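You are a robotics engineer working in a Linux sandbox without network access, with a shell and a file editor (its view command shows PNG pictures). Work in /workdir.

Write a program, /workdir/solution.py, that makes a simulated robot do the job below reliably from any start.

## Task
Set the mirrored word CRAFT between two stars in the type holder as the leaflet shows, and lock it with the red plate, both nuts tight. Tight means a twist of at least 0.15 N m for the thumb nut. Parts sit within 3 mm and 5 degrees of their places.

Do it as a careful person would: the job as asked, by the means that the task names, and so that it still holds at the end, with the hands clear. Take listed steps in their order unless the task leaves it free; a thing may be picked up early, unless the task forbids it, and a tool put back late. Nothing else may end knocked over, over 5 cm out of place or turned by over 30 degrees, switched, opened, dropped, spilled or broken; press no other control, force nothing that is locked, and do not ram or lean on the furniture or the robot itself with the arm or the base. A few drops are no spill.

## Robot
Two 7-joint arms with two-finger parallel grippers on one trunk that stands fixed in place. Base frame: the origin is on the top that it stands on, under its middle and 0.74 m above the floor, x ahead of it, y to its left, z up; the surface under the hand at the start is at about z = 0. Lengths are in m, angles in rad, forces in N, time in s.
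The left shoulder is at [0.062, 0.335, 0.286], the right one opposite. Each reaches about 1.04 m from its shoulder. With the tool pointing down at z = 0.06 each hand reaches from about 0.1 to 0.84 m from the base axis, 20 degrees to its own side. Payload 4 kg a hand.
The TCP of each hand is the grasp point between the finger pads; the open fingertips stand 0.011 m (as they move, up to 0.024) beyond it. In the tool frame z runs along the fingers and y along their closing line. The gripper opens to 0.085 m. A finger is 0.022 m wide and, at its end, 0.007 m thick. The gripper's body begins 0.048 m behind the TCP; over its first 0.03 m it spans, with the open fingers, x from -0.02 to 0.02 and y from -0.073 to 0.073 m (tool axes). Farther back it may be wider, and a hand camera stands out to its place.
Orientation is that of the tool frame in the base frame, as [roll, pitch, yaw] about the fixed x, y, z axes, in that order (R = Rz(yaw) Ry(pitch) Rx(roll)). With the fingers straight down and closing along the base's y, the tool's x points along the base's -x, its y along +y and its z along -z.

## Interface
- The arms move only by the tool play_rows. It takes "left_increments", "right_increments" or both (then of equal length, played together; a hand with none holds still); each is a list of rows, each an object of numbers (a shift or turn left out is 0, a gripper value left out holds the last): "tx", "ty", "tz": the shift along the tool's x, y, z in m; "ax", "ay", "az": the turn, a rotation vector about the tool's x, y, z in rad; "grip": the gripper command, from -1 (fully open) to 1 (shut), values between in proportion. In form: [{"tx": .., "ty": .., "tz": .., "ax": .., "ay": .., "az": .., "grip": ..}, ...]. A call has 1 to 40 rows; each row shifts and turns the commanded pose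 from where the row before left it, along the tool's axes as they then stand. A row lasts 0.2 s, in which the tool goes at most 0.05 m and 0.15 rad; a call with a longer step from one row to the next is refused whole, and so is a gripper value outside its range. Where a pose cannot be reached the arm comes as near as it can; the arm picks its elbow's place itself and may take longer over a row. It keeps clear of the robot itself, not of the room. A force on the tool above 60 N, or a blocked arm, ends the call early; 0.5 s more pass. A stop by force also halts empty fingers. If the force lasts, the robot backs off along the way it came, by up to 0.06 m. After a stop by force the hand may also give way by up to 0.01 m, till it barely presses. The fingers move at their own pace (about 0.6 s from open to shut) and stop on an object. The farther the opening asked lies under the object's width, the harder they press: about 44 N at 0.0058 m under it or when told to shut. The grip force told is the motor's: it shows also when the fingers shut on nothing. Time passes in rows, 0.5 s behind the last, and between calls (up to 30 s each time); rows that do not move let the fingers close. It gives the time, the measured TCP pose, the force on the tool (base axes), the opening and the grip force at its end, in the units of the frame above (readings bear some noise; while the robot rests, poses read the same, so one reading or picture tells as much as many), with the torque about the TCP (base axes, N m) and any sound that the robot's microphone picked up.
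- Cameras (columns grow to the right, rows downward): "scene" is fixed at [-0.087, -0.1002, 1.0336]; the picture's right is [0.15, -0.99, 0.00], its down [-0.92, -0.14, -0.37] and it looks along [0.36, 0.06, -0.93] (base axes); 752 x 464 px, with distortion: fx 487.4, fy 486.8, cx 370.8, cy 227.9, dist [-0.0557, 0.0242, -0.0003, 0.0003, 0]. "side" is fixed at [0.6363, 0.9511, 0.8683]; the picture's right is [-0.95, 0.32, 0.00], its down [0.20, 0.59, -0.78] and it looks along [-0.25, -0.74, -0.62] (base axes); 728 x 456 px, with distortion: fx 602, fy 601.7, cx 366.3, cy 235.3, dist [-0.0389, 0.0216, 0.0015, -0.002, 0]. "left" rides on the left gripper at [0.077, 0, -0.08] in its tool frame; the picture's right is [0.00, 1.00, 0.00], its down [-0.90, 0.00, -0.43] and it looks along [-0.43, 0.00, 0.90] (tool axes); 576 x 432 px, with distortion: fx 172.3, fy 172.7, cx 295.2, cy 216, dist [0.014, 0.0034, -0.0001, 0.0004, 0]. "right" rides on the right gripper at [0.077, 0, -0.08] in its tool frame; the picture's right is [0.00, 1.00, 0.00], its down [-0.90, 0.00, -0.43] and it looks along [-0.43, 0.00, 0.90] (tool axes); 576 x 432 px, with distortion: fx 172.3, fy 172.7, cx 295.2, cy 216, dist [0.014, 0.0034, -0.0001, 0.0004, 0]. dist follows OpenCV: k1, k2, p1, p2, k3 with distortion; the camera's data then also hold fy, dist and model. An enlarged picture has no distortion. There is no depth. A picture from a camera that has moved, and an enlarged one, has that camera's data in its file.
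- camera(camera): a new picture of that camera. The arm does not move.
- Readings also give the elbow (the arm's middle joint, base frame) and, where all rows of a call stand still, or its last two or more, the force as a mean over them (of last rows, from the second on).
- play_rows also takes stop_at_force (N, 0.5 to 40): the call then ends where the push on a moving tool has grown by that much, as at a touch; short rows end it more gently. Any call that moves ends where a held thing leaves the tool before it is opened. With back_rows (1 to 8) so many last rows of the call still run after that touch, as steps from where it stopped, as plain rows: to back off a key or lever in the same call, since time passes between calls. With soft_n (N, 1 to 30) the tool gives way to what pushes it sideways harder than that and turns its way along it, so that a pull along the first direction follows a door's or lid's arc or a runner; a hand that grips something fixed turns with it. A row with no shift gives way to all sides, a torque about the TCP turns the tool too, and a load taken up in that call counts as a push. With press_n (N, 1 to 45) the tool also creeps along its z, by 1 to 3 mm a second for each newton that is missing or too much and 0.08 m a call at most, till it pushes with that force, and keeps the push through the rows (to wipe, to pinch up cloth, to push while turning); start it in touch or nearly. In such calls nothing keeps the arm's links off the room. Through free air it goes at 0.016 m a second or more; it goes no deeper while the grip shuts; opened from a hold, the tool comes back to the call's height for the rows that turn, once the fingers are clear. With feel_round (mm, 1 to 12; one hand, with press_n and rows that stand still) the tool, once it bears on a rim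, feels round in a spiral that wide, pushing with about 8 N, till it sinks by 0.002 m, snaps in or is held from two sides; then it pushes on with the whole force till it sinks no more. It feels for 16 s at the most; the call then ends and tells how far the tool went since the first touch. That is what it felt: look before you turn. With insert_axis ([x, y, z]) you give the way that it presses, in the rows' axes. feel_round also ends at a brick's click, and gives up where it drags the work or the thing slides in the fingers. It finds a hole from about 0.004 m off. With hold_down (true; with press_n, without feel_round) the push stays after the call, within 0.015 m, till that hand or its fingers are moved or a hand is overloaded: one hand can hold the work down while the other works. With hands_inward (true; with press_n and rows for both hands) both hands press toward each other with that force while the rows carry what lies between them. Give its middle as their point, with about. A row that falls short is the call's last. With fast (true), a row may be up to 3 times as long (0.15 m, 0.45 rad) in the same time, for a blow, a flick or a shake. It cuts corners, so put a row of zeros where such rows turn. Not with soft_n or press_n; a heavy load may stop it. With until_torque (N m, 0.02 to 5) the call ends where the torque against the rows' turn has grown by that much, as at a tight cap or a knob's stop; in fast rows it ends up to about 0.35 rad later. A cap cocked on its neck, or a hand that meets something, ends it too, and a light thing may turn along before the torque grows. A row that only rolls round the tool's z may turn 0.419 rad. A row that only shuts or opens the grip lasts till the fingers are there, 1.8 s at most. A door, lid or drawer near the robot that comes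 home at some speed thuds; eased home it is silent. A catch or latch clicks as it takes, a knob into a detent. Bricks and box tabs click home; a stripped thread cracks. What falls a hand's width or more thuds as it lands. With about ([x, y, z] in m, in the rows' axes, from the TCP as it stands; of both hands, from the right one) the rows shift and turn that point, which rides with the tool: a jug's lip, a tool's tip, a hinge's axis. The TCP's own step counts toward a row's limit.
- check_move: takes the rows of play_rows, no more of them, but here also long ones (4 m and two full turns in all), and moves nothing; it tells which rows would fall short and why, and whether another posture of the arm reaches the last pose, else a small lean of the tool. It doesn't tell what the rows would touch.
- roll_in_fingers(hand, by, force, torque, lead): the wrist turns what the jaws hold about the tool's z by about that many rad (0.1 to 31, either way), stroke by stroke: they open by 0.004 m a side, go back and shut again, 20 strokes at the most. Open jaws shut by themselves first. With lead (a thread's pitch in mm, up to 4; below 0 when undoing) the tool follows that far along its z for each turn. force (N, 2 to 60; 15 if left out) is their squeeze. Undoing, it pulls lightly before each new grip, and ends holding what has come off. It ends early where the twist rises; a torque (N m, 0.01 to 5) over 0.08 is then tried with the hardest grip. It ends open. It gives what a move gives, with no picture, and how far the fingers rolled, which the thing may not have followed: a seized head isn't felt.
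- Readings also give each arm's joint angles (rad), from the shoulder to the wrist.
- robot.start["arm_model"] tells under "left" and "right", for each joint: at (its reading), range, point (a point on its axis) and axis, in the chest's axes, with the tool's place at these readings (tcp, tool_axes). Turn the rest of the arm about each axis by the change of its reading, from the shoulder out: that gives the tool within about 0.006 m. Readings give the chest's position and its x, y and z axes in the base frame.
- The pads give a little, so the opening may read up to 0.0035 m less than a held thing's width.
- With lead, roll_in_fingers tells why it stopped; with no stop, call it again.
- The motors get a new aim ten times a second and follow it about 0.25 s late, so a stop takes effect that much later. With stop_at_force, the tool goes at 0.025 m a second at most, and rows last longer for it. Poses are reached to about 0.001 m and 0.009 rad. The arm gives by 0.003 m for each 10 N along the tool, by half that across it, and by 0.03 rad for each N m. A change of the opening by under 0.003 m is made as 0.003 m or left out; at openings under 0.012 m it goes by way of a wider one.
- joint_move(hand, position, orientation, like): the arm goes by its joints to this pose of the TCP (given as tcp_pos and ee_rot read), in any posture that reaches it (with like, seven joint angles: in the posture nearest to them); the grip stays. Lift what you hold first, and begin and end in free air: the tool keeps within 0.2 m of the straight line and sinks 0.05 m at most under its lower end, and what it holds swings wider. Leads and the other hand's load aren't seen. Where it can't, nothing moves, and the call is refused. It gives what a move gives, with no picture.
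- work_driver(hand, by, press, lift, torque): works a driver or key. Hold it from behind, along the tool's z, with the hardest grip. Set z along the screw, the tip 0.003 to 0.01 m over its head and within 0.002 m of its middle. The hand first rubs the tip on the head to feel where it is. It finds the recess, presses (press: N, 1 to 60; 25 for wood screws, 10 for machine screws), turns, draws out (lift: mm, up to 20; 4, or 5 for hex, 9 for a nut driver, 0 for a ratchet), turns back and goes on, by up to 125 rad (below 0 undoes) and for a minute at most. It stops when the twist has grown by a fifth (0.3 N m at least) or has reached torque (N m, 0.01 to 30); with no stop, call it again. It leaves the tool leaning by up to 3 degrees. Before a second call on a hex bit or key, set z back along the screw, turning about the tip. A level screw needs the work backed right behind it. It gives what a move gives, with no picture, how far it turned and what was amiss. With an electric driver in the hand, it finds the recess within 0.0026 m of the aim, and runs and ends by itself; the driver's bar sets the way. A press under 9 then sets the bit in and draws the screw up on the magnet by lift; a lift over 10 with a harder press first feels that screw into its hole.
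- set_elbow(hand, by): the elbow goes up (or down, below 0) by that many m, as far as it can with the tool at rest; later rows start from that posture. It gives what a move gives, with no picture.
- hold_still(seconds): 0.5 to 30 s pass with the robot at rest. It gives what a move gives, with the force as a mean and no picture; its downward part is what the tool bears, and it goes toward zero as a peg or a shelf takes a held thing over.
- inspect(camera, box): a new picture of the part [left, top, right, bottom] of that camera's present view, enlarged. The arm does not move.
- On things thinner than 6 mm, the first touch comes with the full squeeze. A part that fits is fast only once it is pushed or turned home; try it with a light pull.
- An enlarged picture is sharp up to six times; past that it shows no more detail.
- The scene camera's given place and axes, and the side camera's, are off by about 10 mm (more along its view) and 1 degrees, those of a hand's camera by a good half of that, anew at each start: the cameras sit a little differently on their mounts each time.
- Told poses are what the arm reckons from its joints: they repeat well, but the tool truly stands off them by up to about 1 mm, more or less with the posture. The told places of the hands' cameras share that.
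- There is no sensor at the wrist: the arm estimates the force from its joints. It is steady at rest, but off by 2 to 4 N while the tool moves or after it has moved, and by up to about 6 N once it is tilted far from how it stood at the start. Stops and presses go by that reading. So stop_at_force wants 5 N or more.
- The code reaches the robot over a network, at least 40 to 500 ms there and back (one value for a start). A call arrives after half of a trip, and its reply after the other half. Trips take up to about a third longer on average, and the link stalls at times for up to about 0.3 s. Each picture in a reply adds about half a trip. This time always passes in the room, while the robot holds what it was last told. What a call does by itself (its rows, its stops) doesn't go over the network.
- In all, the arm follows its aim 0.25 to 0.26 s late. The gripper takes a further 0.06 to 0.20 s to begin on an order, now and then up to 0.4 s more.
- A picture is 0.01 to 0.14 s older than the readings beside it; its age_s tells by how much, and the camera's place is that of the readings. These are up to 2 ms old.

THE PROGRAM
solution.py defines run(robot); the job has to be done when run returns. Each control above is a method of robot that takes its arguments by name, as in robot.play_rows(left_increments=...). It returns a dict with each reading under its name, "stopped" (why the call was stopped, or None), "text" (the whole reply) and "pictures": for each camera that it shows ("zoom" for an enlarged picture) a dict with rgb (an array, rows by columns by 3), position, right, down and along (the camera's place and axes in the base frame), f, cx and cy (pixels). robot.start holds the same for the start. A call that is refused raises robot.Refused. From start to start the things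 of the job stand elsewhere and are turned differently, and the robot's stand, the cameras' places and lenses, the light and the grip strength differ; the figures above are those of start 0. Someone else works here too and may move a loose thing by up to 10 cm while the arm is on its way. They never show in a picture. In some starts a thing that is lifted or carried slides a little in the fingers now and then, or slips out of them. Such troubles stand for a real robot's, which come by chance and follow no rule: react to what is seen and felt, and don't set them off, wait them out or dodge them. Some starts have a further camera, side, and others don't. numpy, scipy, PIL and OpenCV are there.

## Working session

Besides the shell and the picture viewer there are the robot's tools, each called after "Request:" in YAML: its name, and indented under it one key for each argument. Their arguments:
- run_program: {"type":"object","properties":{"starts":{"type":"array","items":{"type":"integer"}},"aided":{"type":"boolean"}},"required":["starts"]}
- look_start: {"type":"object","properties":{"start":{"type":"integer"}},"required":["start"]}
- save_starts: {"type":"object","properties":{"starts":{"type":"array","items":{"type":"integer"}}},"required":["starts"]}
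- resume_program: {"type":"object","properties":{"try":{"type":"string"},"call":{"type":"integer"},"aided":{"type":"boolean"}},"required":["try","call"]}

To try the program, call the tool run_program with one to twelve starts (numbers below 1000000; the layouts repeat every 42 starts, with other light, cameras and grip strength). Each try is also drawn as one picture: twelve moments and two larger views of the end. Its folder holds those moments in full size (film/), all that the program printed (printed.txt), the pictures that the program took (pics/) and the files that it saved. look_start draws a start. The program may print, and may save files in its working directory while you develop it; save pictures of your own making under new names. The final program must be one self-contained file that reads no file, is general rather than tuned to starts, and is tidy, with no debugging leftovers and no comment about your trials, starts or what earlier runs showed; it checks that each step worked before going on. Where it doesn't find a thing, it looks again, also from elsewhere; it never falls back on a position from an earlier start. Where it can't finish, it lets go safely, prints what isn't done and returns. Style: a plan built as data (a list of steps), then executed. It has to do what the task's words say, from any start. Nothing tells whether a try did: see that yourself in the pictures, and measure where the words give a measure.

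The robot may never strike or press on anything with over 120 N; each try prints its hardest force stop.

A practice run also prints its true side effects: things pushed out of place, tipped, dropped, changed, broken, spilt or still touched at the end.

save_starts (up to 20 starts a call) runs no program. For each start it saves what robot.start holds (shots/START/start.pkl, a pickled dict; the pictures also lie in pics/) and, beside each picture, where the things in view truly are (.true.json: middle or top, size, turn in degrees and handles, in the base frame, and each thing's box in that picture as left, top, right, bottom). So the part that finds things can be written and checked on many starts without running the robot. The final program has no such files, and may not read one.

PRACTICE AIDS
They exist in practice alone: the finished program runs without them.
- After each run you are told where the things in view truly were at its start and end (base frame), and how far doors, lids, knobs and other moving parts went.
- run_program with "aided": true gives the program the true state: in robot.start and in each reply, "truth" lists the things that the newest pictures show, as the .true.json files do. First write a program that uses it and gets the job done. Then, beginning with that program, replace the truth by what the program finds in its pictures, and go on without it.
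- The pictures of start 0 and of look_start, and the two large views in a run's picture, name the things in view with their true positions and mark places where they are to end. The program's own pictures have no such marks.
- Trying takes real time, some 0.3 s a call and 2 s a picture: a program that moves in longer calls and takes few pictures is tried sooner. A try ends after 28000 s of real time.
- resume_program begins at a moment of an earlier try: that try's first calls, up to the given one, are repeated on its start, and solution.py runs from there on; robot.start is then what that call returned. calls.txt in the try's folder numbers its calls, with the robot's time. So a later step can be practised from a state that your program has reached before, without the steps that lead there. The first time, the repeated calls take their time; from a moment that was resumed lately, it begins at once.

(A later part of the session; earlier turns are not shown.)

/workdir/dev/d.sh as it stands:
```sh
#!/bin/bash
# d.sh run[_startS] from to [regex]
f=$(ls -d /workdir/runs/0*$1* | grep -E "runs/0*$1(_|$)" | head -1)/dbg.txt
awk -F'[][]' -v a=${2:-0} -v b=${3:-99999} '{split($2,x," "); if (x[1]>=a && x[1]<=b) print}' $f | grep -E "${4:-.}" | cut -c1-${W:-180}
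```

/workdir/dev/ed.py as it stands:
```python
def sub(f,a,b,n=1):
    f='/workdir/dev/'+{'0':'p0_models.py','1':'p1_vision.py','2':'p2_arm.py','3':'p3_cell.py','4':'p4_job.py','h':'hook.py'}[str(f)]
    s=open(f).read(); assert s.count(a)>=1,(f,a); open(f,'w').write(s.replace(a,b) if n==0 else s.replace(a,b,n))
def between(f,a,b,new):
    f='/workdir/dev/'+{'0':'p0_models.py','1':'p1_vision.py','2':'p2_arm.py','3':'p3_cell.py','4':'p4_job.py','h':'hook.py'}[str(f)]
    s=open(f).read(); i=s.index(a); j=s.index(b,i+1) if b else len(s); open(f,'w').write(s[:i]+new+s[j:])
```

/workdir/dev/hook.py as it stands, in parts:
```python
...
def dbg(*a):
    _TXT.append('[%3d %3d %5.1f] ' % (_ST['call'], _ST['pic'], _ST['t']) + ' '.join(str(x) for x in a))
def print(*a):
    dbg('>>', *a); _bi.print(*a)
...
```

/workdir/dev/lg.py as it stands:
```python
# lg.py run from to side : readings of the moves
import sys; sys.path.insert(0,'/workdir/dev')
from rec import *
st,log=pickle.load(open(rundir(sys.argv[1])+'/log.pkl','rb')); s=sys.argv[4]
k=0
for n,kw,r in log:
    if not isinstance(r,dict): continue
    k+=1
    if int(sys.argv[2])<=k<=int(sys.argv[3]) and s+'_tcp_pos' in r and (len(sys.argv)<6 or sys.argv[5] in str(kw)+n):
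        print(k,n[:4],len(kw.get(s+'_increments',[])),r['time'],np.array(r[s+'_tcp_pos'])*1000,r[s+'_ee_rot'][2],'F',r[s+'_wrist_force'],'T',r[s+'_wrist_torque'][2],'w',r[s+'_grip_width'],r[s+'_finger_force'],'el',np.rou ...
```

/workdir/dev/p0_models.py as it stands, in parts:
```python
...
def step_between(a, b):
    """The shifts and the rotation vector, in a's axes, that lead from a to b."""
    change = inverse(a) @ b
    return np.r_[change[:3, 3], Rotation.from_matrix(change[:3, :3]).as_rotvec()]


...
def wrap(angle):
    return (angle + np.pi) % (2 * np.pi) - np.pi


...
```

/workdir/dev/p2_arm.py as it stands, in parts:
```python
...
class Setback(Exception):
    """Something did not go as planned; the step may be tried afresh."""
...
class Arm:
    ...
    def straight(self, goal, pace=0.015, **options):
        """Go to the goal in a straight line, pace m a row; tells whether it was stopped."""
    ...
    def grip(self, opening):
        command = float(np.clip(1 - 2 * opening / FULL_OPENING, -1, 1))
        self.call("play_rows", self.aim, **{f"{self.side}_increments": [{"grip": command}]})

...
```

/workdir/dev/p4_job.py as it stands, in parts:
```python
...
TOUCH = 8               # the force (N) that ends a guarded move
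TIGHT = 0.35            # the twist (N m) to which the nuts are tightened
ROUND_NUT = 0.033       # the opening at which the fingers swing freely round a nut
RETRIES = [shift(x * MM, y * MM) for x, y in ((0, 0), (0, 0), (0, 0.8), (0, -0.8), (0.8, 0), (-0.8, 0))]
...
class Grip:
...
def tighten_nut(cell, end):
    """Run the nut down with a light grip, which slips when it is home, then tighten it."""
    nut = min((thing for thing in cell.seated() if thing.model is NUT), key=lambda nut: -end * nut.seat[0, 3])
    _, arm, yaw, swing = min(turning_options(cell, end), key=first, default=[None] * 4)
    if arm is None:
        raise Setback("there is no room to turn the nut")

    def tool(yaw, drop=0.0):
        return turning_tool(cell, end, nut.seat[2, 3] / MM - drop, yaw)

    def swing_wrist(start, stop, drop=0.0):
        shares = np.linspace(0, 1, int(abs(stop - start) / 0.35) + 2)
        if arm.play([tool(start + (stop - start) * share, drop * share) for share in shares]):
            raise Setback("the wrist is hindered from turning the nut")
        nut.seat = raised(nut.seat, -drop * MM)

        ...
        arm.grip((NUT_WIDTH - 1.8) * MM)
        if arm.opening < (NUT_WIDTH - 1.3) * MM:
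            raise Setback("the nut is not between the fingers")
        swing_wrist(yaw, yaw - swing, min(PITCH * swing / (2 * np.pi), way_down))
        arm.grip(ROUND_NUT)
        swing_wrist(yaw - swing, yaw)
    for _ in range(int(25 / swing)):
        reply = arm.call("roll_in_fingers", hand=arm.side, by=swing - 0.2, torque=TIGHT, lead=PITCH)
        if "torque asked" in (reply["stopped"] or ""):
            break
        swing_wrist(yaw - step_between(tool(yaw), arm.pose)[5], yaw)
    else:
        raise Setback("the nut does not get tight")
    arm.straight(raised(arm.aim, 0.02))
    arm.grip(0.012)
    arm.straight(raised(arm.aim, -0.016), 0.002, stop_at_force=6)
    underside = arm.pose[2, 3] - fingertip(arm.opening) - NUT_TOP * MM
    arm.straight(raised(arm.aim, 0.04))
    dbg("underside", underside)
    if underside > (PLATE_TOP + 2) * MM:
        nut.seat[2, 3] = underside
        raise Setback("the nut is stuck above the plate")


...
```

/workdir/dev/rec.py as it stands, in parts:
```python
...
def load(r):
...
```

Request:
resume_program:
  try: "024_start3"
  call: 444

```text
start 3: the program ran to its end; ended at 857 s after 62 calls; force stops 0; side effects: none; picture: runs/025_start3/film.png
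truly, at the start (base frame, m): type holder middle [0.27, 0.039, 0.019], turned -90.0 degrees; star type block middle [0.169, 0.368, 0.014], turned -159.0 degrees; letter t type block middle [0.43, 0.123, 0.014], turned -178.0 degrees; letter f type block middle [0.417, 0.225, 0.014], turned -160.0 degrees; letter a type block middle [0.139, 0.035, 0.014], turned -19.0 degrees; letter r type block middle [0.065, 0.072, 0.014], turned -74.0 degrees; letter c type block middle [0.223, 0.268, 0.014], turned -85.0 degrees; star type block middle [0.354, 0.08, 0.014], turned 178.0 degrees; keeper plate middle [0.379, -0.084, 0.015], turned -107.0 degrees; thumb nut middle [0.186, -0.004, 0.006], turned -84.0 degrees; thumb nut middle [0.286, -0.216, 0.006], turned -80.0 degrees; leaflet middle [0.589, 0.127, 0.133], turned -99.0 degrees; letter l type block middle [0.34, 0.37, 0.014], turned -87.0 degrees; letter k type block middle [0.27, 0.31, 0.014], turned -93.0 degrees; plate rest middle [0.379, -0.084, 0.006], turned -107.0 degrees
truly, at the end (base frame, m): type holder middle [0.27, 0.039, 0.019], turned -90.0 degrees; star type block middle [0.27, 0.045, 0.026], turned -90.0 degrees; letter t type block middle [0.27, 0.14, 0.026], turned -90.0 degrees; letter f type block middle [0.27, 0.123, 0.026], turned -90.0 degrees; letter a type block middle [0.27, 0.103, 0.026], turned -90.0 degrees; letter r type block middle [0.27, 0.082, 0.026], turned -90.0 degrees; letter c type block middle [0.27, 0.063, 0.026], turned -90.0 degrees; star type block middle [0.27, 0.157, 0.026], turned -90.0 degrees; keeper plate middle [0.27, 0.101, 0.023], turned -90.0 degrees; thumb nut middle [0.27, 0.202, 0.032], turned -150.0 degrees; thumb nut middle [0.286, -0.216, 0.006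], turned -80.0 degrees; letter k type block middle [0.27, 0.31, 0.014], turned -93.0 degrees; letter l type block middle [0.34, 0.37, 0.014], turned -87.0 degrees; plate rest middle [0.379, -0.084, 0.006], turned -107.0 degrees; leaflet middle [0.589, 0.127, 0.133], turned -99.0 degrees
light force 5.3 w 0.0248 turn -0.398 None T0 -0.07 T1 -0.14 F [-0.1, 0.1, -0.1]
   held [-0.14, -0.13, -0.14] open [-0.04, -0.03, -0.04] F [-1.5, 0.3, -0.4]
mid force 19.7 w 0.0248 turn -0.393 None T0 0.08 T1 0.09 F [-0.2, -0.2, -1.0]
   held [0.09, -0.04, 0.02] open [-0.05, -0.05, -0.04] F [-0.2, 0.3, -0.1]
shut force 20.9 w 0.0248 turn -0.395 None T0 -0.12 T1 0.17 F [-0.7, 0.4, -1.6]
   held [0.09, -0.01, 0.07] open [0.01, 0.0, 0.0] F [-0.6, 0.6, -1.7]
shut force 20.1 w 0.0245 turn -0.896 None T0 -0.15 T1 0.18 F [-0.1, 0.6, -0.9]
   held [-0.04, 0.05, 0.1] open [-0.14, -0.15, -0.14] F [-0.4, 0.5, -1.4]
shut slow force 20.9 w 0.0239 turn -0.229 None T0 -0.03 T1 0.17 F [0.6, 0.8, -1.8]
   held [0.23, 0.07, 0.07] open [-0.15, -0.15, -0.15] F [0.1, 0.3, -1.7]
shut ut force 21.0 w 0.0245 turn -0.063 stopped in row 3 (right hand): the torque grew by the amount asked; the commanded pose is now the measured one T0 -0.04 T1 -0.26 F [0.0, -0.1, -1.0]
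   held [-0.28, -0.12, -0.08] open [-0.06, -0.06, -0.07] F [0.3, 0.4, -1.1]
0.18 the twist at the wrist rose to the torque asked for 0.192 2 818.5 2.384
0.22 None 0.995 1 826.7 1.616
0.26 the twist at the wrist rose to the torque asked for 0.192 2 840.4 2.363
0.3 None 0.995 2 855.7 1.633
```

```bash
cd /workdir/dev && grep -n roll_in ../runs/024_start4/calls.txt | head -3; python3 lg.py 24_start4 395 440 right | tail -12 | cut -c1-150;  python3 lg.py 24_start4 0 9999 left roll | cut -c1-150; cat > xe.py <<'E'
def run(robot):
    side=min(('left','right'), key=lambda s: robot.start[s+'_tcp_pos'][2])
    yaw0=robot.start[side+'_ee_rot'][2]; p=np.array(robot.start[side+'_tcp_pos'])
    def play(rows, **k): return robot.play_rows(**{side+'_increments':rows}, **k)
    def truth():
        out=[]
        for cam in (side,):
            r=robot.camera(camera=cam)
            out+=[t for t in r.get('truth',[]) if 'nut' in str(t.get('name'))]
        return [{k:v for k,v in t.items() if k not in ('box','size','name')} for t in out][:2]
    print(truth())
    for tq in (0.07,0.07,0.07,0.1,0.15,0.15,0.2,0.25,0.3,0.35,0.35,0.45):
        r=robot.roll_in_fingers(hand=side,by=2.0,torque=tq,lead=1.0); print(tq,(r['stopped'] or '')[:45],r['fingers rolled'],r['strokes'],truth())
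        d=wrap(r[side+'_ee_rot'][2]-yaw0); n=int(abs(d)/0.3)+1
        play([{'az':d/n,'tz':(r[side+'_tcp_pos'][2]-p[2])/n}]*n)
E
cat p0_models.py xe.py > ../solution.py
```

```text
425:425 662.6 s roll_in_fingers
427:427 677.8 s roll_in_fingers
521:521 864.7 s roll_in_fingers
426 play 8 665.5 [268.2 109.8  53. ] 2.431 F [0.1, -0.1, 0.3] T 0.07 w 0.0369 0.1 el [ 0.35 -0.14  0.53]  
427 roll 0 677.8 [267.7 110.   54.3] 2.101 F [0.2, -1.4, -0.6] T -0.03 w 0.0359 0.0 el [ 0.34 -0.14  0.54] the twist at the wrist rose to the torque a
428 play 2 679.0 [267.6 109.2  74.6] 2.1 F [-0.2, 0.4, -1.5] T 0.0 w 0.0359 0.1 el [ 0.33 -0.15  0.55]  
429 play 1 680.3 [267.4 109.3  74.4] 2.1 F [-0.3, 0.3, -1.5] T 0.02 w 0.012 0.1 el [ 0.33 -0.15  0.55]  
430 play 9 682.8 [267.4 109.9  62.5] 2.101 F [0.5, -0.7, 1.6] T 0.08 w 0.012 0.0 el [ 0.33 -0.14  0.55] stopped in row 8 (right hand): the force on th
431 play 3 684.2 [267.5 109.5 102.5] 2.1 F [0.8, 0.4, -1.4] T -0.15 w 0.012 0.1 el [ 0.32 -0.16  0.57]  
433 play 25 690.6 [ 286.3 -611.7  199.4] -0.897 F [-0.2, 0.0, -0.1] T -0.03 w 0.012 0.1 el [ 0.1  -0.43  0.69]  
434 play 0 692.3 [ 286.1 -611.7  199.4] -0.895 F [0.0, 0.0, 0.1] T -0.05 w 0.012 0.0 el [ 0.1  -0.43  0.69]  
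436 play 0 697.7 [ 286.  -611.8  199.4] -0.895 F [0.0, -0.1, 0.1] T -0.05 w 0.012 0.2 el [ 0.1  -0.43  0.69]  
438 play 0 700.1 [ 286.1 -611.7  199.4] -0.895 F [0.1, 0.2, 0.1] T -0.04 w 0.012 0.0 el [ 0.1  -0.43  0.69]  
439 play 0 702.4 [ 286.1 -611.7  199.4] -0.895 F [-0.1, 0.2, 0.1] T -0.03 w 0.012 0.2 el [ 0.1  -0.43  0.69]  
440 play 0 703.8 [ 286.1 -611.7  199.4] -0.895 F [-0.1, 0.1, 0.1] T -0.04 w 0.012 0.0 el [ 0.1  -0.43  0.69]  
425 roll 0 662.6 [282.  611.7 199. ] 0.902 F [0.7, -1.2, -0.5] T -0.06 w 0.0369 0.0 el [0.16 0.39 0.69]  2.409
427 roll 0 677.8 [282.  611.7 199. ] 0.902 F [0.4, -1.1, -0.5] T -0.07 w 0.0369 0.0 el [0.16 0.39 0.69] the twist at the wrist rose to the torque aske
521 roll 0 864.7 [283.7 -92.8  53. ] -2.084 F [-0.6, 0.0, -0.5] T 0.01 w 0.0372 0.1 el [0.21 0.1  0.6 ]  2.409
523 roll 0 879.7 [283.6 -93.   53.6] -0.059 F [-0.3, -1.2, -0.6] T 0.01 w 0.0359 0.0 el [ 0.04 -0.    0.55] the twist at the wrist rose to the torque 
```

Request:
resume_program:
  try: "024_start4"
  call: 424
  aided: true

```text
start 4: the program ran to its end; ended at 813 s after 37 calls; force stops 0; side effects: none; picture: runs/026_start4/film.png
truly, at the start (base frame, m): type holder middle [0.279, -0.052, 0.019], turned -86.0 degrees; star type block middle [0.364, 0.076, 0.014], turned -166.0 degrees; letter t type block middle [0.441, 0.284, 0.014], turned 115.0 degrees; letter f type block middle [0.361, -0.023, 0.014], turned -5.0 degrees; letter a type block middle [0.064, 0.133, 0.014], turned 75.0 degrees; letter r type block middle [0.12, 0.018, 0.014], turned -175.0 degrees; letter c type block middle [0.12, 0.255, 0.014], turned 88.0 degrees; star type block middle [0.206, 0.187, 0.014], turned 76.0 degrees; keeper plate middle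 [0.409, -0.184, 0.015], turned -106.0 degrees; thumb nut middle [0.092, -0.104, 0.006], turned -96.0 degrees; thumb nut middle [0.194, -0.119, 0.006], turned -117.0 degrees; leaflet middle [0.616, -0.023, 0.133], turned -81.0 degrees; plate rest middle [0.409, -0.184, 0.006], turned -106.0 degrees; letter l type block middle [0.34, 0.27, 0.014], turned -87.0 degrees; letter k type block middle [0.27, 0.21, 0.014], turned -93.0 degrees
truly, at the end (base frame, m): type holder middle [0.279, -0.052, 0.019], turned -86.0 degrees; star type block middle [0.27, 0.065, 0.026], turned -86.0 degrees; letter t type block middle [0.271, 0.048, 0.026], turned -86.0 degrees; letter f type block middle [0.273, 0.031, 0.026], turned -86.0 degrees; letter a type block middle [0.274, 0.011, 0.026], turned -86.0 degrees; letter r type block middle [0.276, -0.01, 0.026], turned -86.0 degrees; letter c type block middle [0.277, -0.029, 0.026], turned -86.0 degrees; star type block middle [0.279, -0.048, 0.026], turned -86.0 degrees; keeper plate middle [0.275, 0.008, 0.023], turned -86.0 degrees; thumb nut middle [0.267, 0.11, 0.032], turned 161.0 degrees; thumb nut middle [0.194, -0.119, 0.006], turned -117.0 degrees; letter k type block middle [0.27, 0.21, 0.014], turned -93.0 degrees; letter l type block middle [0.34, 0.27, 0.014], turned -87.0 degrees; plate rest middle [0.409, -0.184, 0.006], turned -106.0 degrees; leaflet middle [0.616, -0.023, 0.133], turned -81.0 degrees
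p_z': [0.026, 0.038]}, {'centre': [0.194, -0.119, 0.006], 'yaw': -117.0, 'tilt': 0, 'foot_top_z': [0.0, 0.012]}]
0.07 the twist at the wrist rose to the torque ask 0.017 2 [{'centre': [0.268, 0.11, 0.032], 'yaw': 169.0, 'tilt': 0, 'foot_top_z': [0.026, 0.038]}, {'centre': [0.194, -0.119, 0.006], 'yaw': -117.0, 'tilt': 0, 'foot_top_z': [0.0, 0.012]}]
0.1 the twist at the wrist rose to the torque ask 0.035 2 [{'centre': [0.268, 0.11, 0.032], 'yaw': 173.0, 'tilt': 0, 'foot_top_z': [0.026, 0.038]}, {'centre': [0.194, -0.119, 0.006], 'yaw': -117.0, 'tilt': 0, 'foot_top_z': [0.0, 0.012]}]
0.15 the twist at the wrist rose to the torque ask 0.017 2 [{'centre': [0.268, 0.11, 0.032], 'yaw': 173.0, 'tilt': 0, 'foot_top_z': [0.026, 0.038]}, {'centre': [0.194, -0.119, 0.006], 'yaw': -117.0, 'tilt': 0, 'foot_top_z': [0.0, 0.012]}]
0.15 the twist at the wrist rose to the torque ask 0.035 2 [{'centre': [0.268, 0.11, 0.032], 'yaw': 174.0, 'tilt': 0, 'foot_top_z': [0.026, 0.038]}, {'centre': [0.194, -0.119, 0.006], 'yaw': -117.0, 'tilt': 0, 'foot_top_z': [0.0, 0.012]}]
0.2 the twist at the wrist rose to the torque ask 0.035 2 [{'centre': [0.268, 0.11, 0.032], 'yaw': 170.0, 'tilt': 0, 'foot_top_z': [0.026, 0.038]}, {'centre': [0.194, -0.119, 0.006], 'yaw': -117.0, 'tilt': 0, 'foot_top_z': [0.0, 0.012]}]
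0.25 the twist at the wrist rose to the torque ask 0.035 2 [{'centre': [0.268, 0.11, 0.032], 'yaw': 165.0, 'tilt': 0, 'foot_top_z': [0.026, 0.038]}, {'centre': [0.194, -0.119, 0.006], 'yaw': -117.0, 'tilt': 0, 'foot_top_z': [0.0, 0.012]}]
0.3 the twist at the wrist rose to the torque ask 0.017 2 [{'centre': [0.267, 0.11, 0.032], 'yaw': 164.0, 'tilt': 0, 'foot_top_z': [0.026, 0.038]}, {'centre': [0.194, -0.119, 0.006], 'yaw': -117.0, 'tilt': 0, 'foot_top_z': [0.0, 0.012]}]
0.35 the twist at the wrist rose to the torque ask 0.192 2 [{'centre': [0.267, 0.11, 0.032], 'yaw': 161.0, 'tilt': 0, 'foot_top_z': [0.026, 0.038]}, {'centre': [0.194, -0.119, 0.006], 'yaw': -117.0, 'tilt': 0, 'foot_top_z': [0.0, 0.012]}]
0.35 the twist at the wrist rose to the torque ask 0.035 2 [{'centre': [0.267, 0.11, 0.032], 'yaw': 161.0, 'tilt': 0, 'foot_top_z': [0.026, 0.038]}, {'centre': [0.194, -0.119, 0.006], 'yaw': -117.0, 'tilt': 0, 'foot_top_z': [0.0, 0.012]}]
0.45 the twist at the wrist rose to the torque ask 0.017 2 [{'centre': [0.267, 0.11, 0.032], 'yaw': 161.0, 'tilt': 0, 'foot_top_z': [0.026, 0.038]}, {'centre': [0.194, -0.119, 0.006], 'yaw': -117.0, 'tilt': 0, 'foot_top_z': [0.0, 0.012]}]
```

Request:
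resume_program:
  try: "024_start3"
  call: 436
  aided: true

```text
start 3: the program ran to its end; ended at 852 s after 37 calls; force stops 0; side effects: none; picture: runs/027_start3/film.png
truly, at the start (base frame, m): type holder middle [0.27, 0.039, 0.019], turned -90.0 degrees; star type block middle [0.169, 0.368, 0.014], turned -159.0 degrees; letter t type block middle [0.43, 0.123, 0.014], turned -178.0 degrees; letter f type block middle [0.417, 0.225, 0.014], turned -160.0 degrees; letter a type block middle [0.139, 0.035, 0.014], turned -19.0 degrees; letter r type block middle [0.065, 0.072, 0.014], turned -74.0 degrees; letter c type block middle [0.223, 0.268, 0.014], turned -85.0 degrees; star type block middle [0.354, 0.08, 0.014], turned 178.0 degrees; keeper plate middle [0.379, -0.084, 0.015], turned -107.0 degrees; thumb nut middle [0.186, -0.004, 0.006], turned -84.0 degrees; thumb nut middle [0.286, -0.216, 0.006], turned -80.0 degrees; leaflet middle [0.589, 0.127, 0.133], turned -99.0 degrees; letter l type block middle [0.34, 0.37, 0.014], turned -87.0 degrees; letter k type block middle [0.27, 0.31, 0.014], turned -93.0 degrees; plate rest middle [0.379, -0.084, 0.006], turned -107.0 degrees
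truly, at the end (base frame, m): type holder middle [0.27, 0.039, 0.019], turned -90.0 degrees; star type block middle [0.27, 0.045, 0.026], turned -90.0 degrees; letter t type block middle [0.27, 0.14, 0.026], turned -90.0 degrees; letter f type block middle [0.27, 0.123, 0.026], turned -90.0 degrees; letter a type block middle [0.27, 0.103, 0.026], turned -90.0 degrees; letter r type block middle [0.27, 0.082, 0.026], turned -90.0 degrees; letter c type block middle [0.27, 0.063, 0.026], turned -90.0 degrees; star type block middle [0.27, 0.157, 0.026], turned -90.0 degrees; keeper plate middle [0.27, 0.1, 0.023], turned -90.0 degrees; thumb nut middle [0.27, 0.202, 0.032], turned -150.0 degrees; thumb nut middle [0.286, -0.216, 0.006], turned -80.0 degrees; letter k type block middle [0.27, 0.31, 0.014], turned -93.0 degrees; letter l type block middle [0.34, 0.37, 0.014], turned -87.0 degrees; plate rest middle [0.379, -0.084, 0.006], turned -107.0 degrees; leaflet middle [0.589, 0.127, 0.133], turned -99.0 degrees
 0.038]}, {'centre': [0.286, -0.216, 0.006], 'yaw': -80.0, 'tilt': 0, 'foot_top_z': [0.0, 0.012]}]
0.07 the twist at the wrist rose to the torque ask 0.384 2 [{'centre': [0.27, 0.202, 0.032], 'yaw': -135.0, 'tilt': 0, 'foot_top_z': [0.026, 0.038]}, {'centre': [0.286, -0.216, 0.006], 'yaw': -80.0, 'tilt': 0, 'foot_top_z': [0.0, 0.012]}]
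0.07 the twist at the wrist rose to the torque ask 0.017 2 [{'centre': [0.27, 0.202, 0.032], 'yaw': -148.0, 'tilt': 0, 'foot_top_z': [0.026, 0.038]}, {'centre': [0.286, -0.216, 0.006], 'yaw': -80.0, 'tilt': 0, 'foot_top_z': [0.0, 0.012]}]
0.1 the twist at the wrist rose to the torque ask 0.035 2 [{'centre': [0.27, 0.202, 0.032], 'yaw': -139.0, 'tilt': 0, 'foot_top_z': [0.026, 0.038]}, {'centre': [0.286, -0.216, 0.006], 'yaw': -80.0, 'tilt': 0, 'foot_top_z': [0.0, 0.012]}]
0.15 the twist at the wrist rose to the torque ask 0.035 2 [{'centre': [0.27, 0.202, 0.032], 'yaw': -149.0, 'tilt': 0, 'foot_top_z': [0.026, 0.038]}, {'centre': [0.286, -0.216, 0.006], 'yaw': -80.0, 'tilt': 0, 'foot_top_z': [0.0, 0.012]}]
0.15 the twist at the wrist rose to the torque ask 0.192 2 [{'centre': [0.27, 0.202, 0.032], 'yaw': -149.0, 'tilt': 0, 'foot_top_z': [0.026, 0.038]}, {'centre': [0.286, -0.216, 0.006], 'yaw': -80.0, 'tilt': 0, 'foot_top_z': [0.0, 0.012]}]
0.2 the twist at the wrist rose to the torque ask 0.192 2 [{'centre': [0.27, 0.202, 0.032], 'yaw': -149.0, 'tilt': 0, 'foot_top_z': [0.026, 0.038]}, {'centre': [0.286, -0.216, 0.006], 'yaw': -80.0, 'tilt': 0, 'foot_top_z': [0.0, 0.012]}]
0.25  2.007 3 [{'centre': [0.27, 0.202, 0.032], 'yaw': -149.0, 'tilt': 0, 'foot_top_z': [0.026, 0.038]}, {'centre': [0.286, -0.216, 0.006], 'yaw': -80.0, 'tilt': 0, 'foot_top_z': [0.0, 0.012]}]
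0.3  2.007 2 [{'centre': [0.27, 0.202, 0.032], 'yaw': -149.0, 'tilt': 0, 'foot_top_z': [0.026, 0.038]}, {'centre': [0.286, -0.216, 0.006], 'yaw': -80.0, 'tilt': 0, 'foot_top_z': [0.0, 0.012]}]
0.35  2.007 3 [{'centre': [0.27, 0.202, 0.032], 'yaw': -150.0, 'tilt': 0, 'foot_top_z': [0.026, 0.038]}, {'centre': [0.286, -0.216, 0.006], 'yaw': -80.0, 'tilt': 0, 'foot_top_z': [0.0, 0.012]}]
0.35  2.007 2 [{'centre': [0.27, 0.202, 0.032], 'yaw': -150.0, 'tilt': 0, 'foot_top_z': [0.026, 0.038]}, {'centre': [0.286, -0.216, 0.006], 'yaw': -80.0, 'tilt': 0, 'foot_top_z': [0.0, 0.012]}]
0.45  2.007 2 [{'centre': [0.27, 0.202, 0.032], 'yaw': -150.0, 'tilt': 0, 'foot_top_z': [0.026, 0.038]}, {'centre': [0.286, -0.216, 0.006], 'yaw': -80.0, 'tilt': 0, 'foot_top_z': [0.0, 0.012]}]
```

```bash
cd /workdir/dev && cut -c1-130 ../runs/026_start4/printed.txt | head -5; cut -c1-130 ../runs/027_start3/printed.txt | head -4; cat > xe.py <<'E'
def run(robot):
    side=min(('left','right'), key=lambda s: robot.start[s+'_tcp_pos'][2])
    yaw0=robot.start[side+'_ee_rot'][2]; p=np.array(robot.start[side+'_tcp_pos'])
    def play(rows, **k): return robot.play_rows(**{side+'_increments':rows}, **k)
    def truth():
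        r=robot.camera(camera=side)
        return [t['yaw'] for t in r.get('truth',[]) if 'nut' in str(t.get('name'))][:1]
    def back(r):
        d=wrap(r[side+'_ee_rot'][2]-yaw0); n=int(abs(d)/0.3)+1
        play([{'az':d/n,'tz':(r[side+'_tcp_pos'][2]-p[2])/n}]*n)
    def stroke(w, by=1.2):
        r=play([{'grip':float(np.clip(1-2*w/85,-1,1))}]); f=r[side+'_finger_force']; y=truth()
        r=play([{'az':by/12}]*12); s=[l for l in r['text'].splitlines() if 'sound' in l]
        f2=r[side+'_finger_force']; T=r[side+'_wrist_torque'][2]; y2=truth()
        r=play([{'grip':1-2*33/85}]); print('stroke',w,by,'F',f,f2,'T',round(T-r[side+'_wrist_torque'][2],2),y,y2,truth(),s); back(r)
    def roll(tq):
        r=robot.roll_in_fingers(hand=side,by=2.0,torque=tq,lead=1.0); print('roll',tq,(r['stopped'] or '')[:45],r['fingers rolled'],r['strokes'],truth()); back(r); return r['stopped']
    print(truth())
    for _ in range(5):
        if roll(0.15): break
    for w in (22.2,21.5,21,20.5,20,19.5,19,18): stroke(w)
    roll(0.15); stroke(20); roll(0.15); stroke(0); stroke(0); stroke(22.2,-1.2); stroke(21,-1.2); stroke(20.5,-1.2); stroke(20,-1.2); stroke(19,-1.2); stroke(0,-1.2)
E
cat p0_models.py xe.py > ../solution.py
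```

```text
[{'centre': [0.268, 0.11, 0.032], 'yaw': -47.0, 'tilt': 0, 'foot_top_z': [0.026, 0.038]}, {'centre': [0.194, -0.119, 0.006], 'yaw'
0.07  2.007 2 [{'centre': [0.268, 0.11, 0.032], 'yaw': -161.0, 'tilt': 0, 'foot_top_z': [0.026, 0.038]}, {'centre': [0.194, -0.119
0.07 the twist at the wrist rose to the torque ask 0.209 2 [{'centre': [0.267, 0.11, 0.032], 'yaw': -178.0, 'tilt': 0, 'foot_top_z
0.07 the twist at the wrist rose to the torque ask 0.017 2 [{'centre': [0.268, 0.11, 0.032], 'yaw': 169.0, 'tilt': 0, 'foot_top_z'
0.1 the twist at the wrist rose to the torque ask 0.035 2 [{'centre': [0.268, 0.11, 0.032], 'yaw': 173.0, 'tilt': 0, 'foot_top_z':
[{'centre': [0.27, 0.202, 0.032], 'yaw': 2.0, 'tilt': 0, 'foot_top_z': [0.026, 0.038]}, {'centre': [0.286, -0.216, 0.006], 'yaw': 
0.07  2.007 2 [{'centre': [0.27, 0.202, 0.032], 'yaw': -110.0, 'tilt': 0, 'foot_top_z': [0.026, 0.038]}, {'centre': [0.286, -0.216
0.07 the twist at the wrist rose to the torque ask 0.384 2 [{'centre': [0.27, 0.202, 0.032], 'yaw': -135.0, 'tilt': 0, 'foot_top_z
0.07 the twist at the wrist rose to the torque ask 0.017 2 [{'centre': [0.27, 0.202, 0.032], 'yaw': -148.0, 'tilt': 0, 'foot_top_z
```

Request:
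resume_program:
  try: "024_start4"
  call: 424
  aided: true

```text
start 4: the program ran to its end; ended at 869 s after 132 calls; force stops 0; side effects: none; picture: runs/028_start4/film.png
truly, at the start (base frame, m): type holder middle [0.279, -0.052, 0.019], turned -86.0 degrees; star type block middle [0.364, 0.076, 0.014], turned -166.0 degrees; letter t type block middle [0.441, 0.284, 0.014], turned 115.0 degrees; letter f type block middle [0.361, -0.023, 0.014], turned -5.0 degrees; letter a type block middle [0.064, 0.133, 0.014], turned 75.0 degrees; letter r type block middle [0.12, 0.018, 0.014], turned -175.0 degrees; letter c type block middle [0.12, 0.255, 0.014], turned 88.0 degrees; star type block middle [0.206, 0.187, 0.014], turned 76.0 degrees; keeper plate middle [0.409, -0.184, 0.015], turned -106.0 degrees; thumb nut middle [0.092, -0.104, 0.006], turned -96.0 degrees; thumb nut middle [0.194, -0.119, 0.006], turned -117.0 degrees; leaflet middle [0.616, -0.023, 0.133], turned -81.0 degrees; plate rest middle [0.409, -0.184, 0.006], turned -106.0 degrees; letter l type block middle [0.34, 0.27, 0.014], turned -87.0 degrees; letter k type block middle [0.27, 0.21, 0.014], turned -93.0 degrees
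truly, at the end (base frame, m): type holder middle [0.279, -0.053, 0.019], turned -86.0 degrees; star type block middle [0.27, 0.065, 0.026], turned -86.0 degrees; letter t type block middle [0.271, 0.048, 0.026], turned -86.0 degrees; letter f type block middle [0.273, 0.031, 0.026], turned -86.0 degrees; letter a type block middle [0.274, 0.011, 0.026], turned -86.0 degrees; letter r type block middle [0.276, -0.01, 0.026], turned -86.0 degrees; keeper plate middle [0.275, 0.008, 0.023], turned -86.0 degrees; thumb nut middle [0.267, 0.11, 0.032], turned -154.0 degrees; thumb nut middle [0.194, -0.119, 0.006], turned -117.0 degrees; letter k type block middle [0.27, 0.21, 0.014], turned -93.0 degrees; letter l type block middle [0.34, 0.27, 0.014], turned -87.0 degrees; plate rest middle [0.409, -0.184, 0.006], turned -106.0 degrees; leaflet middle [0.616, -0.023, 0.133], turned -81.0 degrees
[-47.0]
roll 0.15  2.007 2 [-161.0]
roll 0.15 the twist at the wrist rose to the torque ask 0.489 2 [174.0]
stroke 22.2 1.2 F 20.1 19.2 T 0.0 [174.0] [171.0] [171.0] []
stroke 21.5 1.2 F 20.7 18.7 T 0.03 [171.0] [171.0] [171.0] []
stroke 21 1.2 F 16.4 20.5 T -0.05 [171.0] [171.0] [171.0] []
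stroke 20.5 1.2 F 20.3 20.8 T 0.03 [171.0] [170.0] [170.0] []
stroke 20 1.2 F 24.0 25.3 T 0.03 [171.0] [169.0] [169.0] []
stroke 19.5 1.2 F 27.3 25.8 T 0.08 [169.0] [168.0] [168.0] []
stroke 19 1.2 F 24.3 25.8 T 0.11 [168.0] [167.0] [167.0] []
stroke 18 1.2 F 40.9 42.2 T 0.19 [168.0] [161.0] [161.0] []
roll 0.15 the twist at the wrist rose to the torque ask 0.035 2 [162.0]
stroke 20 1.2 F 24.4 24.5 T 0.14 [162.0] [161.0] [161.0] []
roll 0.15 the twist at the wrist rose to the torque ask 0.017 2 [162.0]
stroke 0 1.2 F 42.0 41.7 T 0.06 [162.0] [161.0] [161.0] []
stroke 0 1.2 F 41.9 42.4 T 0.17 [161.0] [160.0] [160.0] []
stroke 22.2 -1.2 F 20.1 19.9 T -0.18 [160.0] [161.0] [161.0] []
stroke 21 -1.2 F 20.1 19.6 T -0.14 [161.0] [161.0] [161.0] []
stroke 20.5 -1.2 F 23.6 22.8 T -0.09 [161.0] [161.0] [161.0] []
stroke 20 -1.2 F 23.8 23.6 T -0.23 [161.0] [161.0] [162.0] []
stroke 19 -1.2 F 32.7 25.7 T -0.25 [162.0] [162.0] [162.0] []
stroke 0 -1.2 F 41.7 41.5 T 0.06 [162.0] [-155.0] [-154.0] []
```

```bash
cd /workdir/dev && python3 - <<'E'
from ed import *
sub(4,'''TIGHT = 0.35            # the twist (N m) to which the nuts are tightened
''','''TIGHT = 0.16            # the twist (N m) that a nut has to resist
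''')
sub(4,'''    """Run the nut down with a light grip, which slips when it is home, then tighten it."""''',
 '''    """Run the nut down with a light grip till it resists, then turn it with the full squeeze till the fingers slip."""''')
sub(4,'''        if "torque asked" in (reply["stopped"] or ""):
            break
        swing_wrist(yaw - step_between(tool(yaw), arm.pose)[5], yaw)
    else:
        raise Setback("the nut does not get tight")
''','''        swing_wrist(yaw - step_between(tool(yaw), arm.pose)[5], yaw)
        if "torque asked" in (reply["stopped"] or ""):
            break
    else:
        raise Setback("the nut does not get tight")
    arm.grip(0)
    arm.straight(tool(yaw - 1))
    arm.grip(ROUND_NUT)
''')
sub(4,'''    dbg("underside", underside)
''','')
E
W=260 ./d.sh 24_start9 0 60 | grep -v supports | head -70; python3 - <<'E'
import pickle
st,L=pickle.load(open('/workdir/runs/024_start9/log.pkl','rb'))
for s in ('left','right'):
    print(s, st[s+'_joint angles'], st[s+'_tcp_pos'], st[s+'_ee_rot'], st[s+'_elbow'])
    m=st['arm_model'][s]
    print(m)
E
```

```text
[  0   0   0.0] STEP 0 at call 0
[  1   0   0.8] straight False (451.8 85.0 320.0|-180.0) err [-0.00 0.10 -0.10|-0.0 -0.0 0.0] F [-0.2, -0.3, -0.2] 
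[  2   0   1.6] straight False (394.7 -373.9 320.0|-180.0) err [0.10 -0.40 0.80|0.0 0.0 2.2] F [1.0, 0.3, 1.1] 
[  3   1   1.6] find_leaflet 0.46 (628.5 -5.4 0.0|-96.6) 
[  4   2   1.6] find_leaflet 0.77 (622.0 -17.3 0.0|-98.3) 
[  5   3   1.6] find_leaflet 0.70 (618.7 0.7 0.0|-96.6) 
[  6   4   1.6] find_leaflet 0.36 (619.9 20.8 0.0|-96.6) 
[  6   4   1.6] >> Done: find the leaflet
[  6   4   1.6] STEP 1 at call 6
[  8   4  13.6] travel right (283.8 -612.0 200.0|-51.6) err [0.28 -0.19 -0.70|1.6 -4.0 3.0] j [ 1.63 -0.3   2.45  1.96  0.23  0.96 -0.19] (4.8s)
[ 10   4  21.9] travel left (440.0 170.0 320.0|91.7) err [-0.11 0.40 0.10|-1.6 -2.0 -0.0] j [ 0.69  0.26  0.39  1.54 -0.1   1.37 -1.89] (5.1s)
[ 11   5  21.9] find_leaflet 0.55 (614.0 3.2 0.0|-96.6) (3.6s)
[ 11   5  21.9] spots small thing 9 
[ 11   5  21.9] spots nut 0 
[ 12   6  21.9] recognise A (345.3 53.6 0.0|19.6) (3.7s)
[ 14   6  29.4] travel left (316.6 81.4 200.0|-44.1) err [-0.52 -0.59 -0.50|0.6 0.0 0.4] j [ 0.67  0.25 -0.12  1.95  0.04  0.95 -0.04] (3.5s)
[ 15   7  29.4] search A 0.98 (351.5 52.6 0.0|19.6) 
[ 15   7  29.4] fit sup 1.00 n [(28, 28)] (351.5 52.7 -0.2|19.7) d[0.01 0.04 -0.22|-0.1 0.2 0.2] 
[ 17   7  32.8] travel left (406.8 58.1 85.0|-129.6) err [-0.14 -0.08 -0.40|0.4 -2.0 5.1] j [ 0.4   0.64 -0.39  1.83  0.35  0.74  1.29] 
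[ 18   8  32.8] search A 0.25 (347.6 81.4 0.0|12.2) 
[ 18   8  32.8] fit sup 0.18 n [(8, 28)] (347.3 81.4 0.1|24.3) d[-0.34 0.09 0.07|0.4 -0.1 212.3] 
[ 18   8  32.8] >> Setback in 'find the parts': block A is no longer where it was
[ 20   8  40.1] travel left (440.0 170.0 320.0|91.7) err [-1.09 -0.23 -2.00|-2.6 3.0 -2.0] j [ 0.76  0.26  0.48  1.53 -0.12  1.38 -1.88] (4.5s)
[ 21   9  40.1] find_leaflet 0.55 (614.1 2.7 0.0|-96.6) 
[ 21   9  40.1] spots small thing 8 
[ 21   9  40.1] spots nut 0 
[ 22  10  40.1] recognise A (404.8 12.8 0.0|24.0) 
[ 24  10  47.2] travel left (375.4 39.8 200.0|-42.6) err [0.34 0.16 -0.90|-0.4 -4.0 1.2] j [ 0.72  0.39 -0.03  1.72  0.02  1.02 -0.01] (3.6s)
[ 25  11  47.2] search A 0.96 (409.3 13.7 0.0|24.0) 
[ 25  11  47.2] fit sup 1.00 n [(28, 28)] (409.2 13.4 0.3|23.8) d[-0.20 -0.21 0.27|-0.1 0.1 -3.6] 
[ 27  11  50.7] travel left (465.5 20.0 85.0|-128.1) err [-0.91 0.21 -1.00|1.6 3.0 -2.6] j [ 0.42  0.75 -0.38  1.57  0.33  0.88  1.32] 
[ 28  12  50.7] search A 0.98 (408.1 11.0 0.0|23.8) 
[ 28  12  50.7] fit sup 1.00 n [(28, 28)] (408.0 11.5 -0.9|23.9) d[0.06 0.44 -0.87|-2.1 -0.4 1.9] 
[ 30  12  54.1] travel left (350.7 64.7 80.0|-42.4) err [-0.50 0.24 -1.20|-1.6 -2.0 -8.6] j [ 0.77  0.53  0.04  2.   -0.04  0.61  0.04] 
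[ 31  13  54.1] search A 0.97 (407.2 12.6 0.0|23.8) 
[ 31  13  54.1] fit sup 1.00 n [(28, 28)] (407.1 12.5 0.3|23.8) d[-0.14 -0.08 0.28|-0.1 -0.4 0.0] 
[ 33  13  55.5] travel left (407.5 12.4 75.0|-42.4) err [0.81 0.53 -0.30|-1.6 -5.0 -5.5] j [ 0.77  0.67  0.04  1.73 -0.04  0.75  0.03] 
[ 34  14  55.5] search A 0.94 (407.0 12.2 0.0|23.9) 
[ 34  14  55.5] fit sup 1.00 n [(28, 28)] (406.5 12.7 -0.7|23.7) d[-0.32 0.62 -0.66|-1.3 -0.3 -3.5] 
[ 36  14  59.0] travel left (406.1 -44.4 85.0|43.5) err [0.62 0.40 -0.20|-5.6 -2.0 -3.8] j [ 1.09  0.74  0.45  1.6  -0.39  0.88 -1.26] 
[ 37  15  59.0] search A 0.96 (406.9 12.4 0.0|23.5) 
[ 37  15  59.0] fit sup 1.00 n [(28, 28)] (406.0 12.2 -1.7|23.5) d[-0.85 0.21 -1.70|1.4 -1.1 1.0] 
[ 37  15  59.0] calibrate left [0.86 -0.50 1.26|-4.7 5.9 8.2] (25.1s)
[ 39  15  61.8] travel left (440.0 170.0 320.0|91.7) err [-0.20 -0.11 -0.30|-7.6 -2.0 1.0] j [ 1.01  0.3   0.84  1.55 -0.22  1.39 -1.76] 
[ 40  16  61.8] find_leaflet 0.59 (617.1 0.6 0.0|-96.6) 
[ 40  16  61.8] search plate 0.81 (456.6 -259.2 12.0|95.1) 
[ 41  17  61.8] search plate 0.90 (456.9 -262.2 12.0|95.1) 
[ 41  17  61.8] fit sup 0.79 n [(106, 108)] (457.3 -272.8 6.8|94.9) d[-10.65 0.58 -5.17|7.0 0.4 -3.8] 
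[ 41  17  61.8] search holder 0.89 (338.6 -123.1 0.0|-96.1) (5.0s)
[ 42  18  61.8] search holder 0.90 (338.5 -124.5 0.0|-96.1) 
[ 42  18  61.8] fit sup 0.67 n [(90, 92)] (337.9 -126.3 -0.7|-96.0) d[1.83 -0.42 -0.68|6.3 -31.5 1.2] 
[ 42  18  61.8] spots small thing 8 
[ 42  18  61.8] spots nut 1 
[ 43  19  61.8] recognise A (407.5 13.3 0.0|23.6) (3.3s)
[ 44  20  61.8] recognise R (213.9 83.3 0.0|-132.8) (3.8s)
[ 45  21  61.8] recognise K (320.9 111.3 0.0|-93.1) (5.5s)
[ 46  22  61.8] recognise F (151.8 143.5 0.0|7.4) (3.5s)
[ 47  23  61.8] recognise T (569.2 268.7 0.0|106.4) (4.1s)
[ 48  24  61.8] recognise * (291.2 28.6 0.0|-65.3) (3.9s)
[ 49  25  61.8] recognise L (390.7 170.9 0.0|-87.2) 
[ 50  26  61.8] recognise * (260.8 177.2 0.0|-75.8) 
[ 51  27  61.8] recognise nut (236.5 -252.1 0.0|0.0) 
[ 51  27  61.8] scan KNOWN leaflet(622.0 -17.3 0.0|-98.3) plate(457.3 -272.8 12.0|94.9) holder(337.9 -126.3 0.0|-96.0) plate rest(457.3 -272.8 0.0|94.9) A(407.5 13.3 0.0|23.6) R(213.9 83.3 0.0|-132.8) K(320.9 111.3 0.0|-93.1) F(151.8 143.5 0.0|7.4) T(569.2 268
[ 53  27  81.0] travel left (283.8 612.0 200.0|51.6) err [0.53 1.14 -0.20|3.6 -5.0 1.0] j [-0.23  0.32  0.86  1.96 -0.28  0.99  0.32] (3.2s)
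[ 54  27  81.0] check right hand would fall short: row 8 (row 8: joint 1 at its end (1 is at the shoulder); short by 0.022 m and 0.052 rad; another posture of the arm reaches the last pose)
[ 55  27  81.0] check right hand would fall short: row 9 (row 9: joint 1 at its end (1 is at the shoulder); short by 0.02 m and 0.052 rad; another posture of the arm reaches the last pose)
[ 56  27  81.0] check right hand would fall short: row 9 (row 9: joint 1 at its end (1 is at the shoulder); short by 0.019 m and 0.017 rad; another posture of the arm reaches the last pose)
[ 57  27  81.0] check right hand would fall short: row 9 (row 9: joint 1 at its end (1 is at the shoulder); short by 0.02 m and 0.035 rad; another posture of the arm reaches the last pose)
[ 57  27  81.0] >> Setback in 'find the parts': the right arm finds no free way
[ 59  27  85.7] travel left (440.0 170.0 320.0|91.7) err [-0.22 0.79 -0.10|-1.6 -4.0 -1.0] j [ 1.02  0.31  0.86  1.55 -0.24  1.4  -1.74] 
left [0.243, 0.426, -0.482, 1.408, 0.197, 1.354, 2.412] [0.4518, 0.085, 0.2946] [3.142, 0.0, -3.141] [0.227, 0.2949, 0.6702]
{'at': [0.24312, 0.42516, -0.48171, 1.409, 0.19705, 1.35507, 2.41117], 'range': [[-3.05433, 3.05433], [-2.19911, 2.19911], [-3.05433, 3.05433], [0.03491, 2.53073], [-3.05433, 3.05433], [-2.04204, 2.04204], [-3.05433, 3.05433]], 'point': [[0.06, 0.33, -0.1283], [0.0613, 0.3352, 0.0], [0.1471, 0.3205, 0.1917], [0.2273, 0.2948, 0.3845], [0.375, 0.1541, 0.3411], [0.452, 0.085, 0.3185], [0.4519, 0.0848, 0.151]], 'axis': [[0.0, 0.0, -1.0], [0.2408, 0.9706, 0.0], [0.4004, -0.0993, 0.9109], [0.623, 0.7585, -0.1912], [0.7277, -0.6517, -0.2141], [0.6671, 0.7449, 0.0], [0.0, 0.0, -1.0]], 'slides': [False, False, False, False, False, False, False], 'tcp': [0.4519, 0.0848, 0.009], 'tool_axes': [[-1.0, 0.0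, 0.0], [0.0, 1.0, 0.0], [0.0, 0.0, -1.0]]}
right [1.887, -0.663, 1.269, 1.735, 0.632, 1.621, 2.487] [0.3947, -0.3739, 0.3315] [-3.14, 0.002, -3.141] [0.1482, -0.569, 0.6208]
{'at': [1.88618, -0.66375, 1.2692, 1.73538, 0.63251, 1.62193, 2.48657], 'range': [[-3.05433, 3.05433], [-2.19911, 2.19911], [-3.05433, 3.05433], [0.03491, 2.53073], [-3.05433, 3.05433], [-2.04204, 2.04204], [-3.05433, 3.05433]], 'point': [[0.06, -0.33, -0.1283], [0.0651, -0.3283, 0.0], [0.1114, -0.4496, 0.1657], [0.1483, -0.5688, 0.3352], [0.3102, -0.4382, 0.3497], [0.394, -0.3737, 0.3551], [0.3943, -0.3739, 0.1877]], 'axis': [[0.0, 0.0, 1.0], [-0.9507, -0.3101, 0.0], [-0.1911, 0.5857, -0.7877], [-0.5157, 0.6229, 0.5883], [-0.7926, -0.6075, -0.0515], [-0.6082, 0.7937, -0.0027], [-0.0019, 0.0019, 1.0]], 'slides': [False, False, False, False, False, False, False], 'tcp': [0.3945, -0.3742, 0.0456], 'tool_axes': [[-1.0, 0.0012, -0.0019], [0.0012, 1.0, -0.0019], [0.0019, -0.0019, -1.0]]}
```

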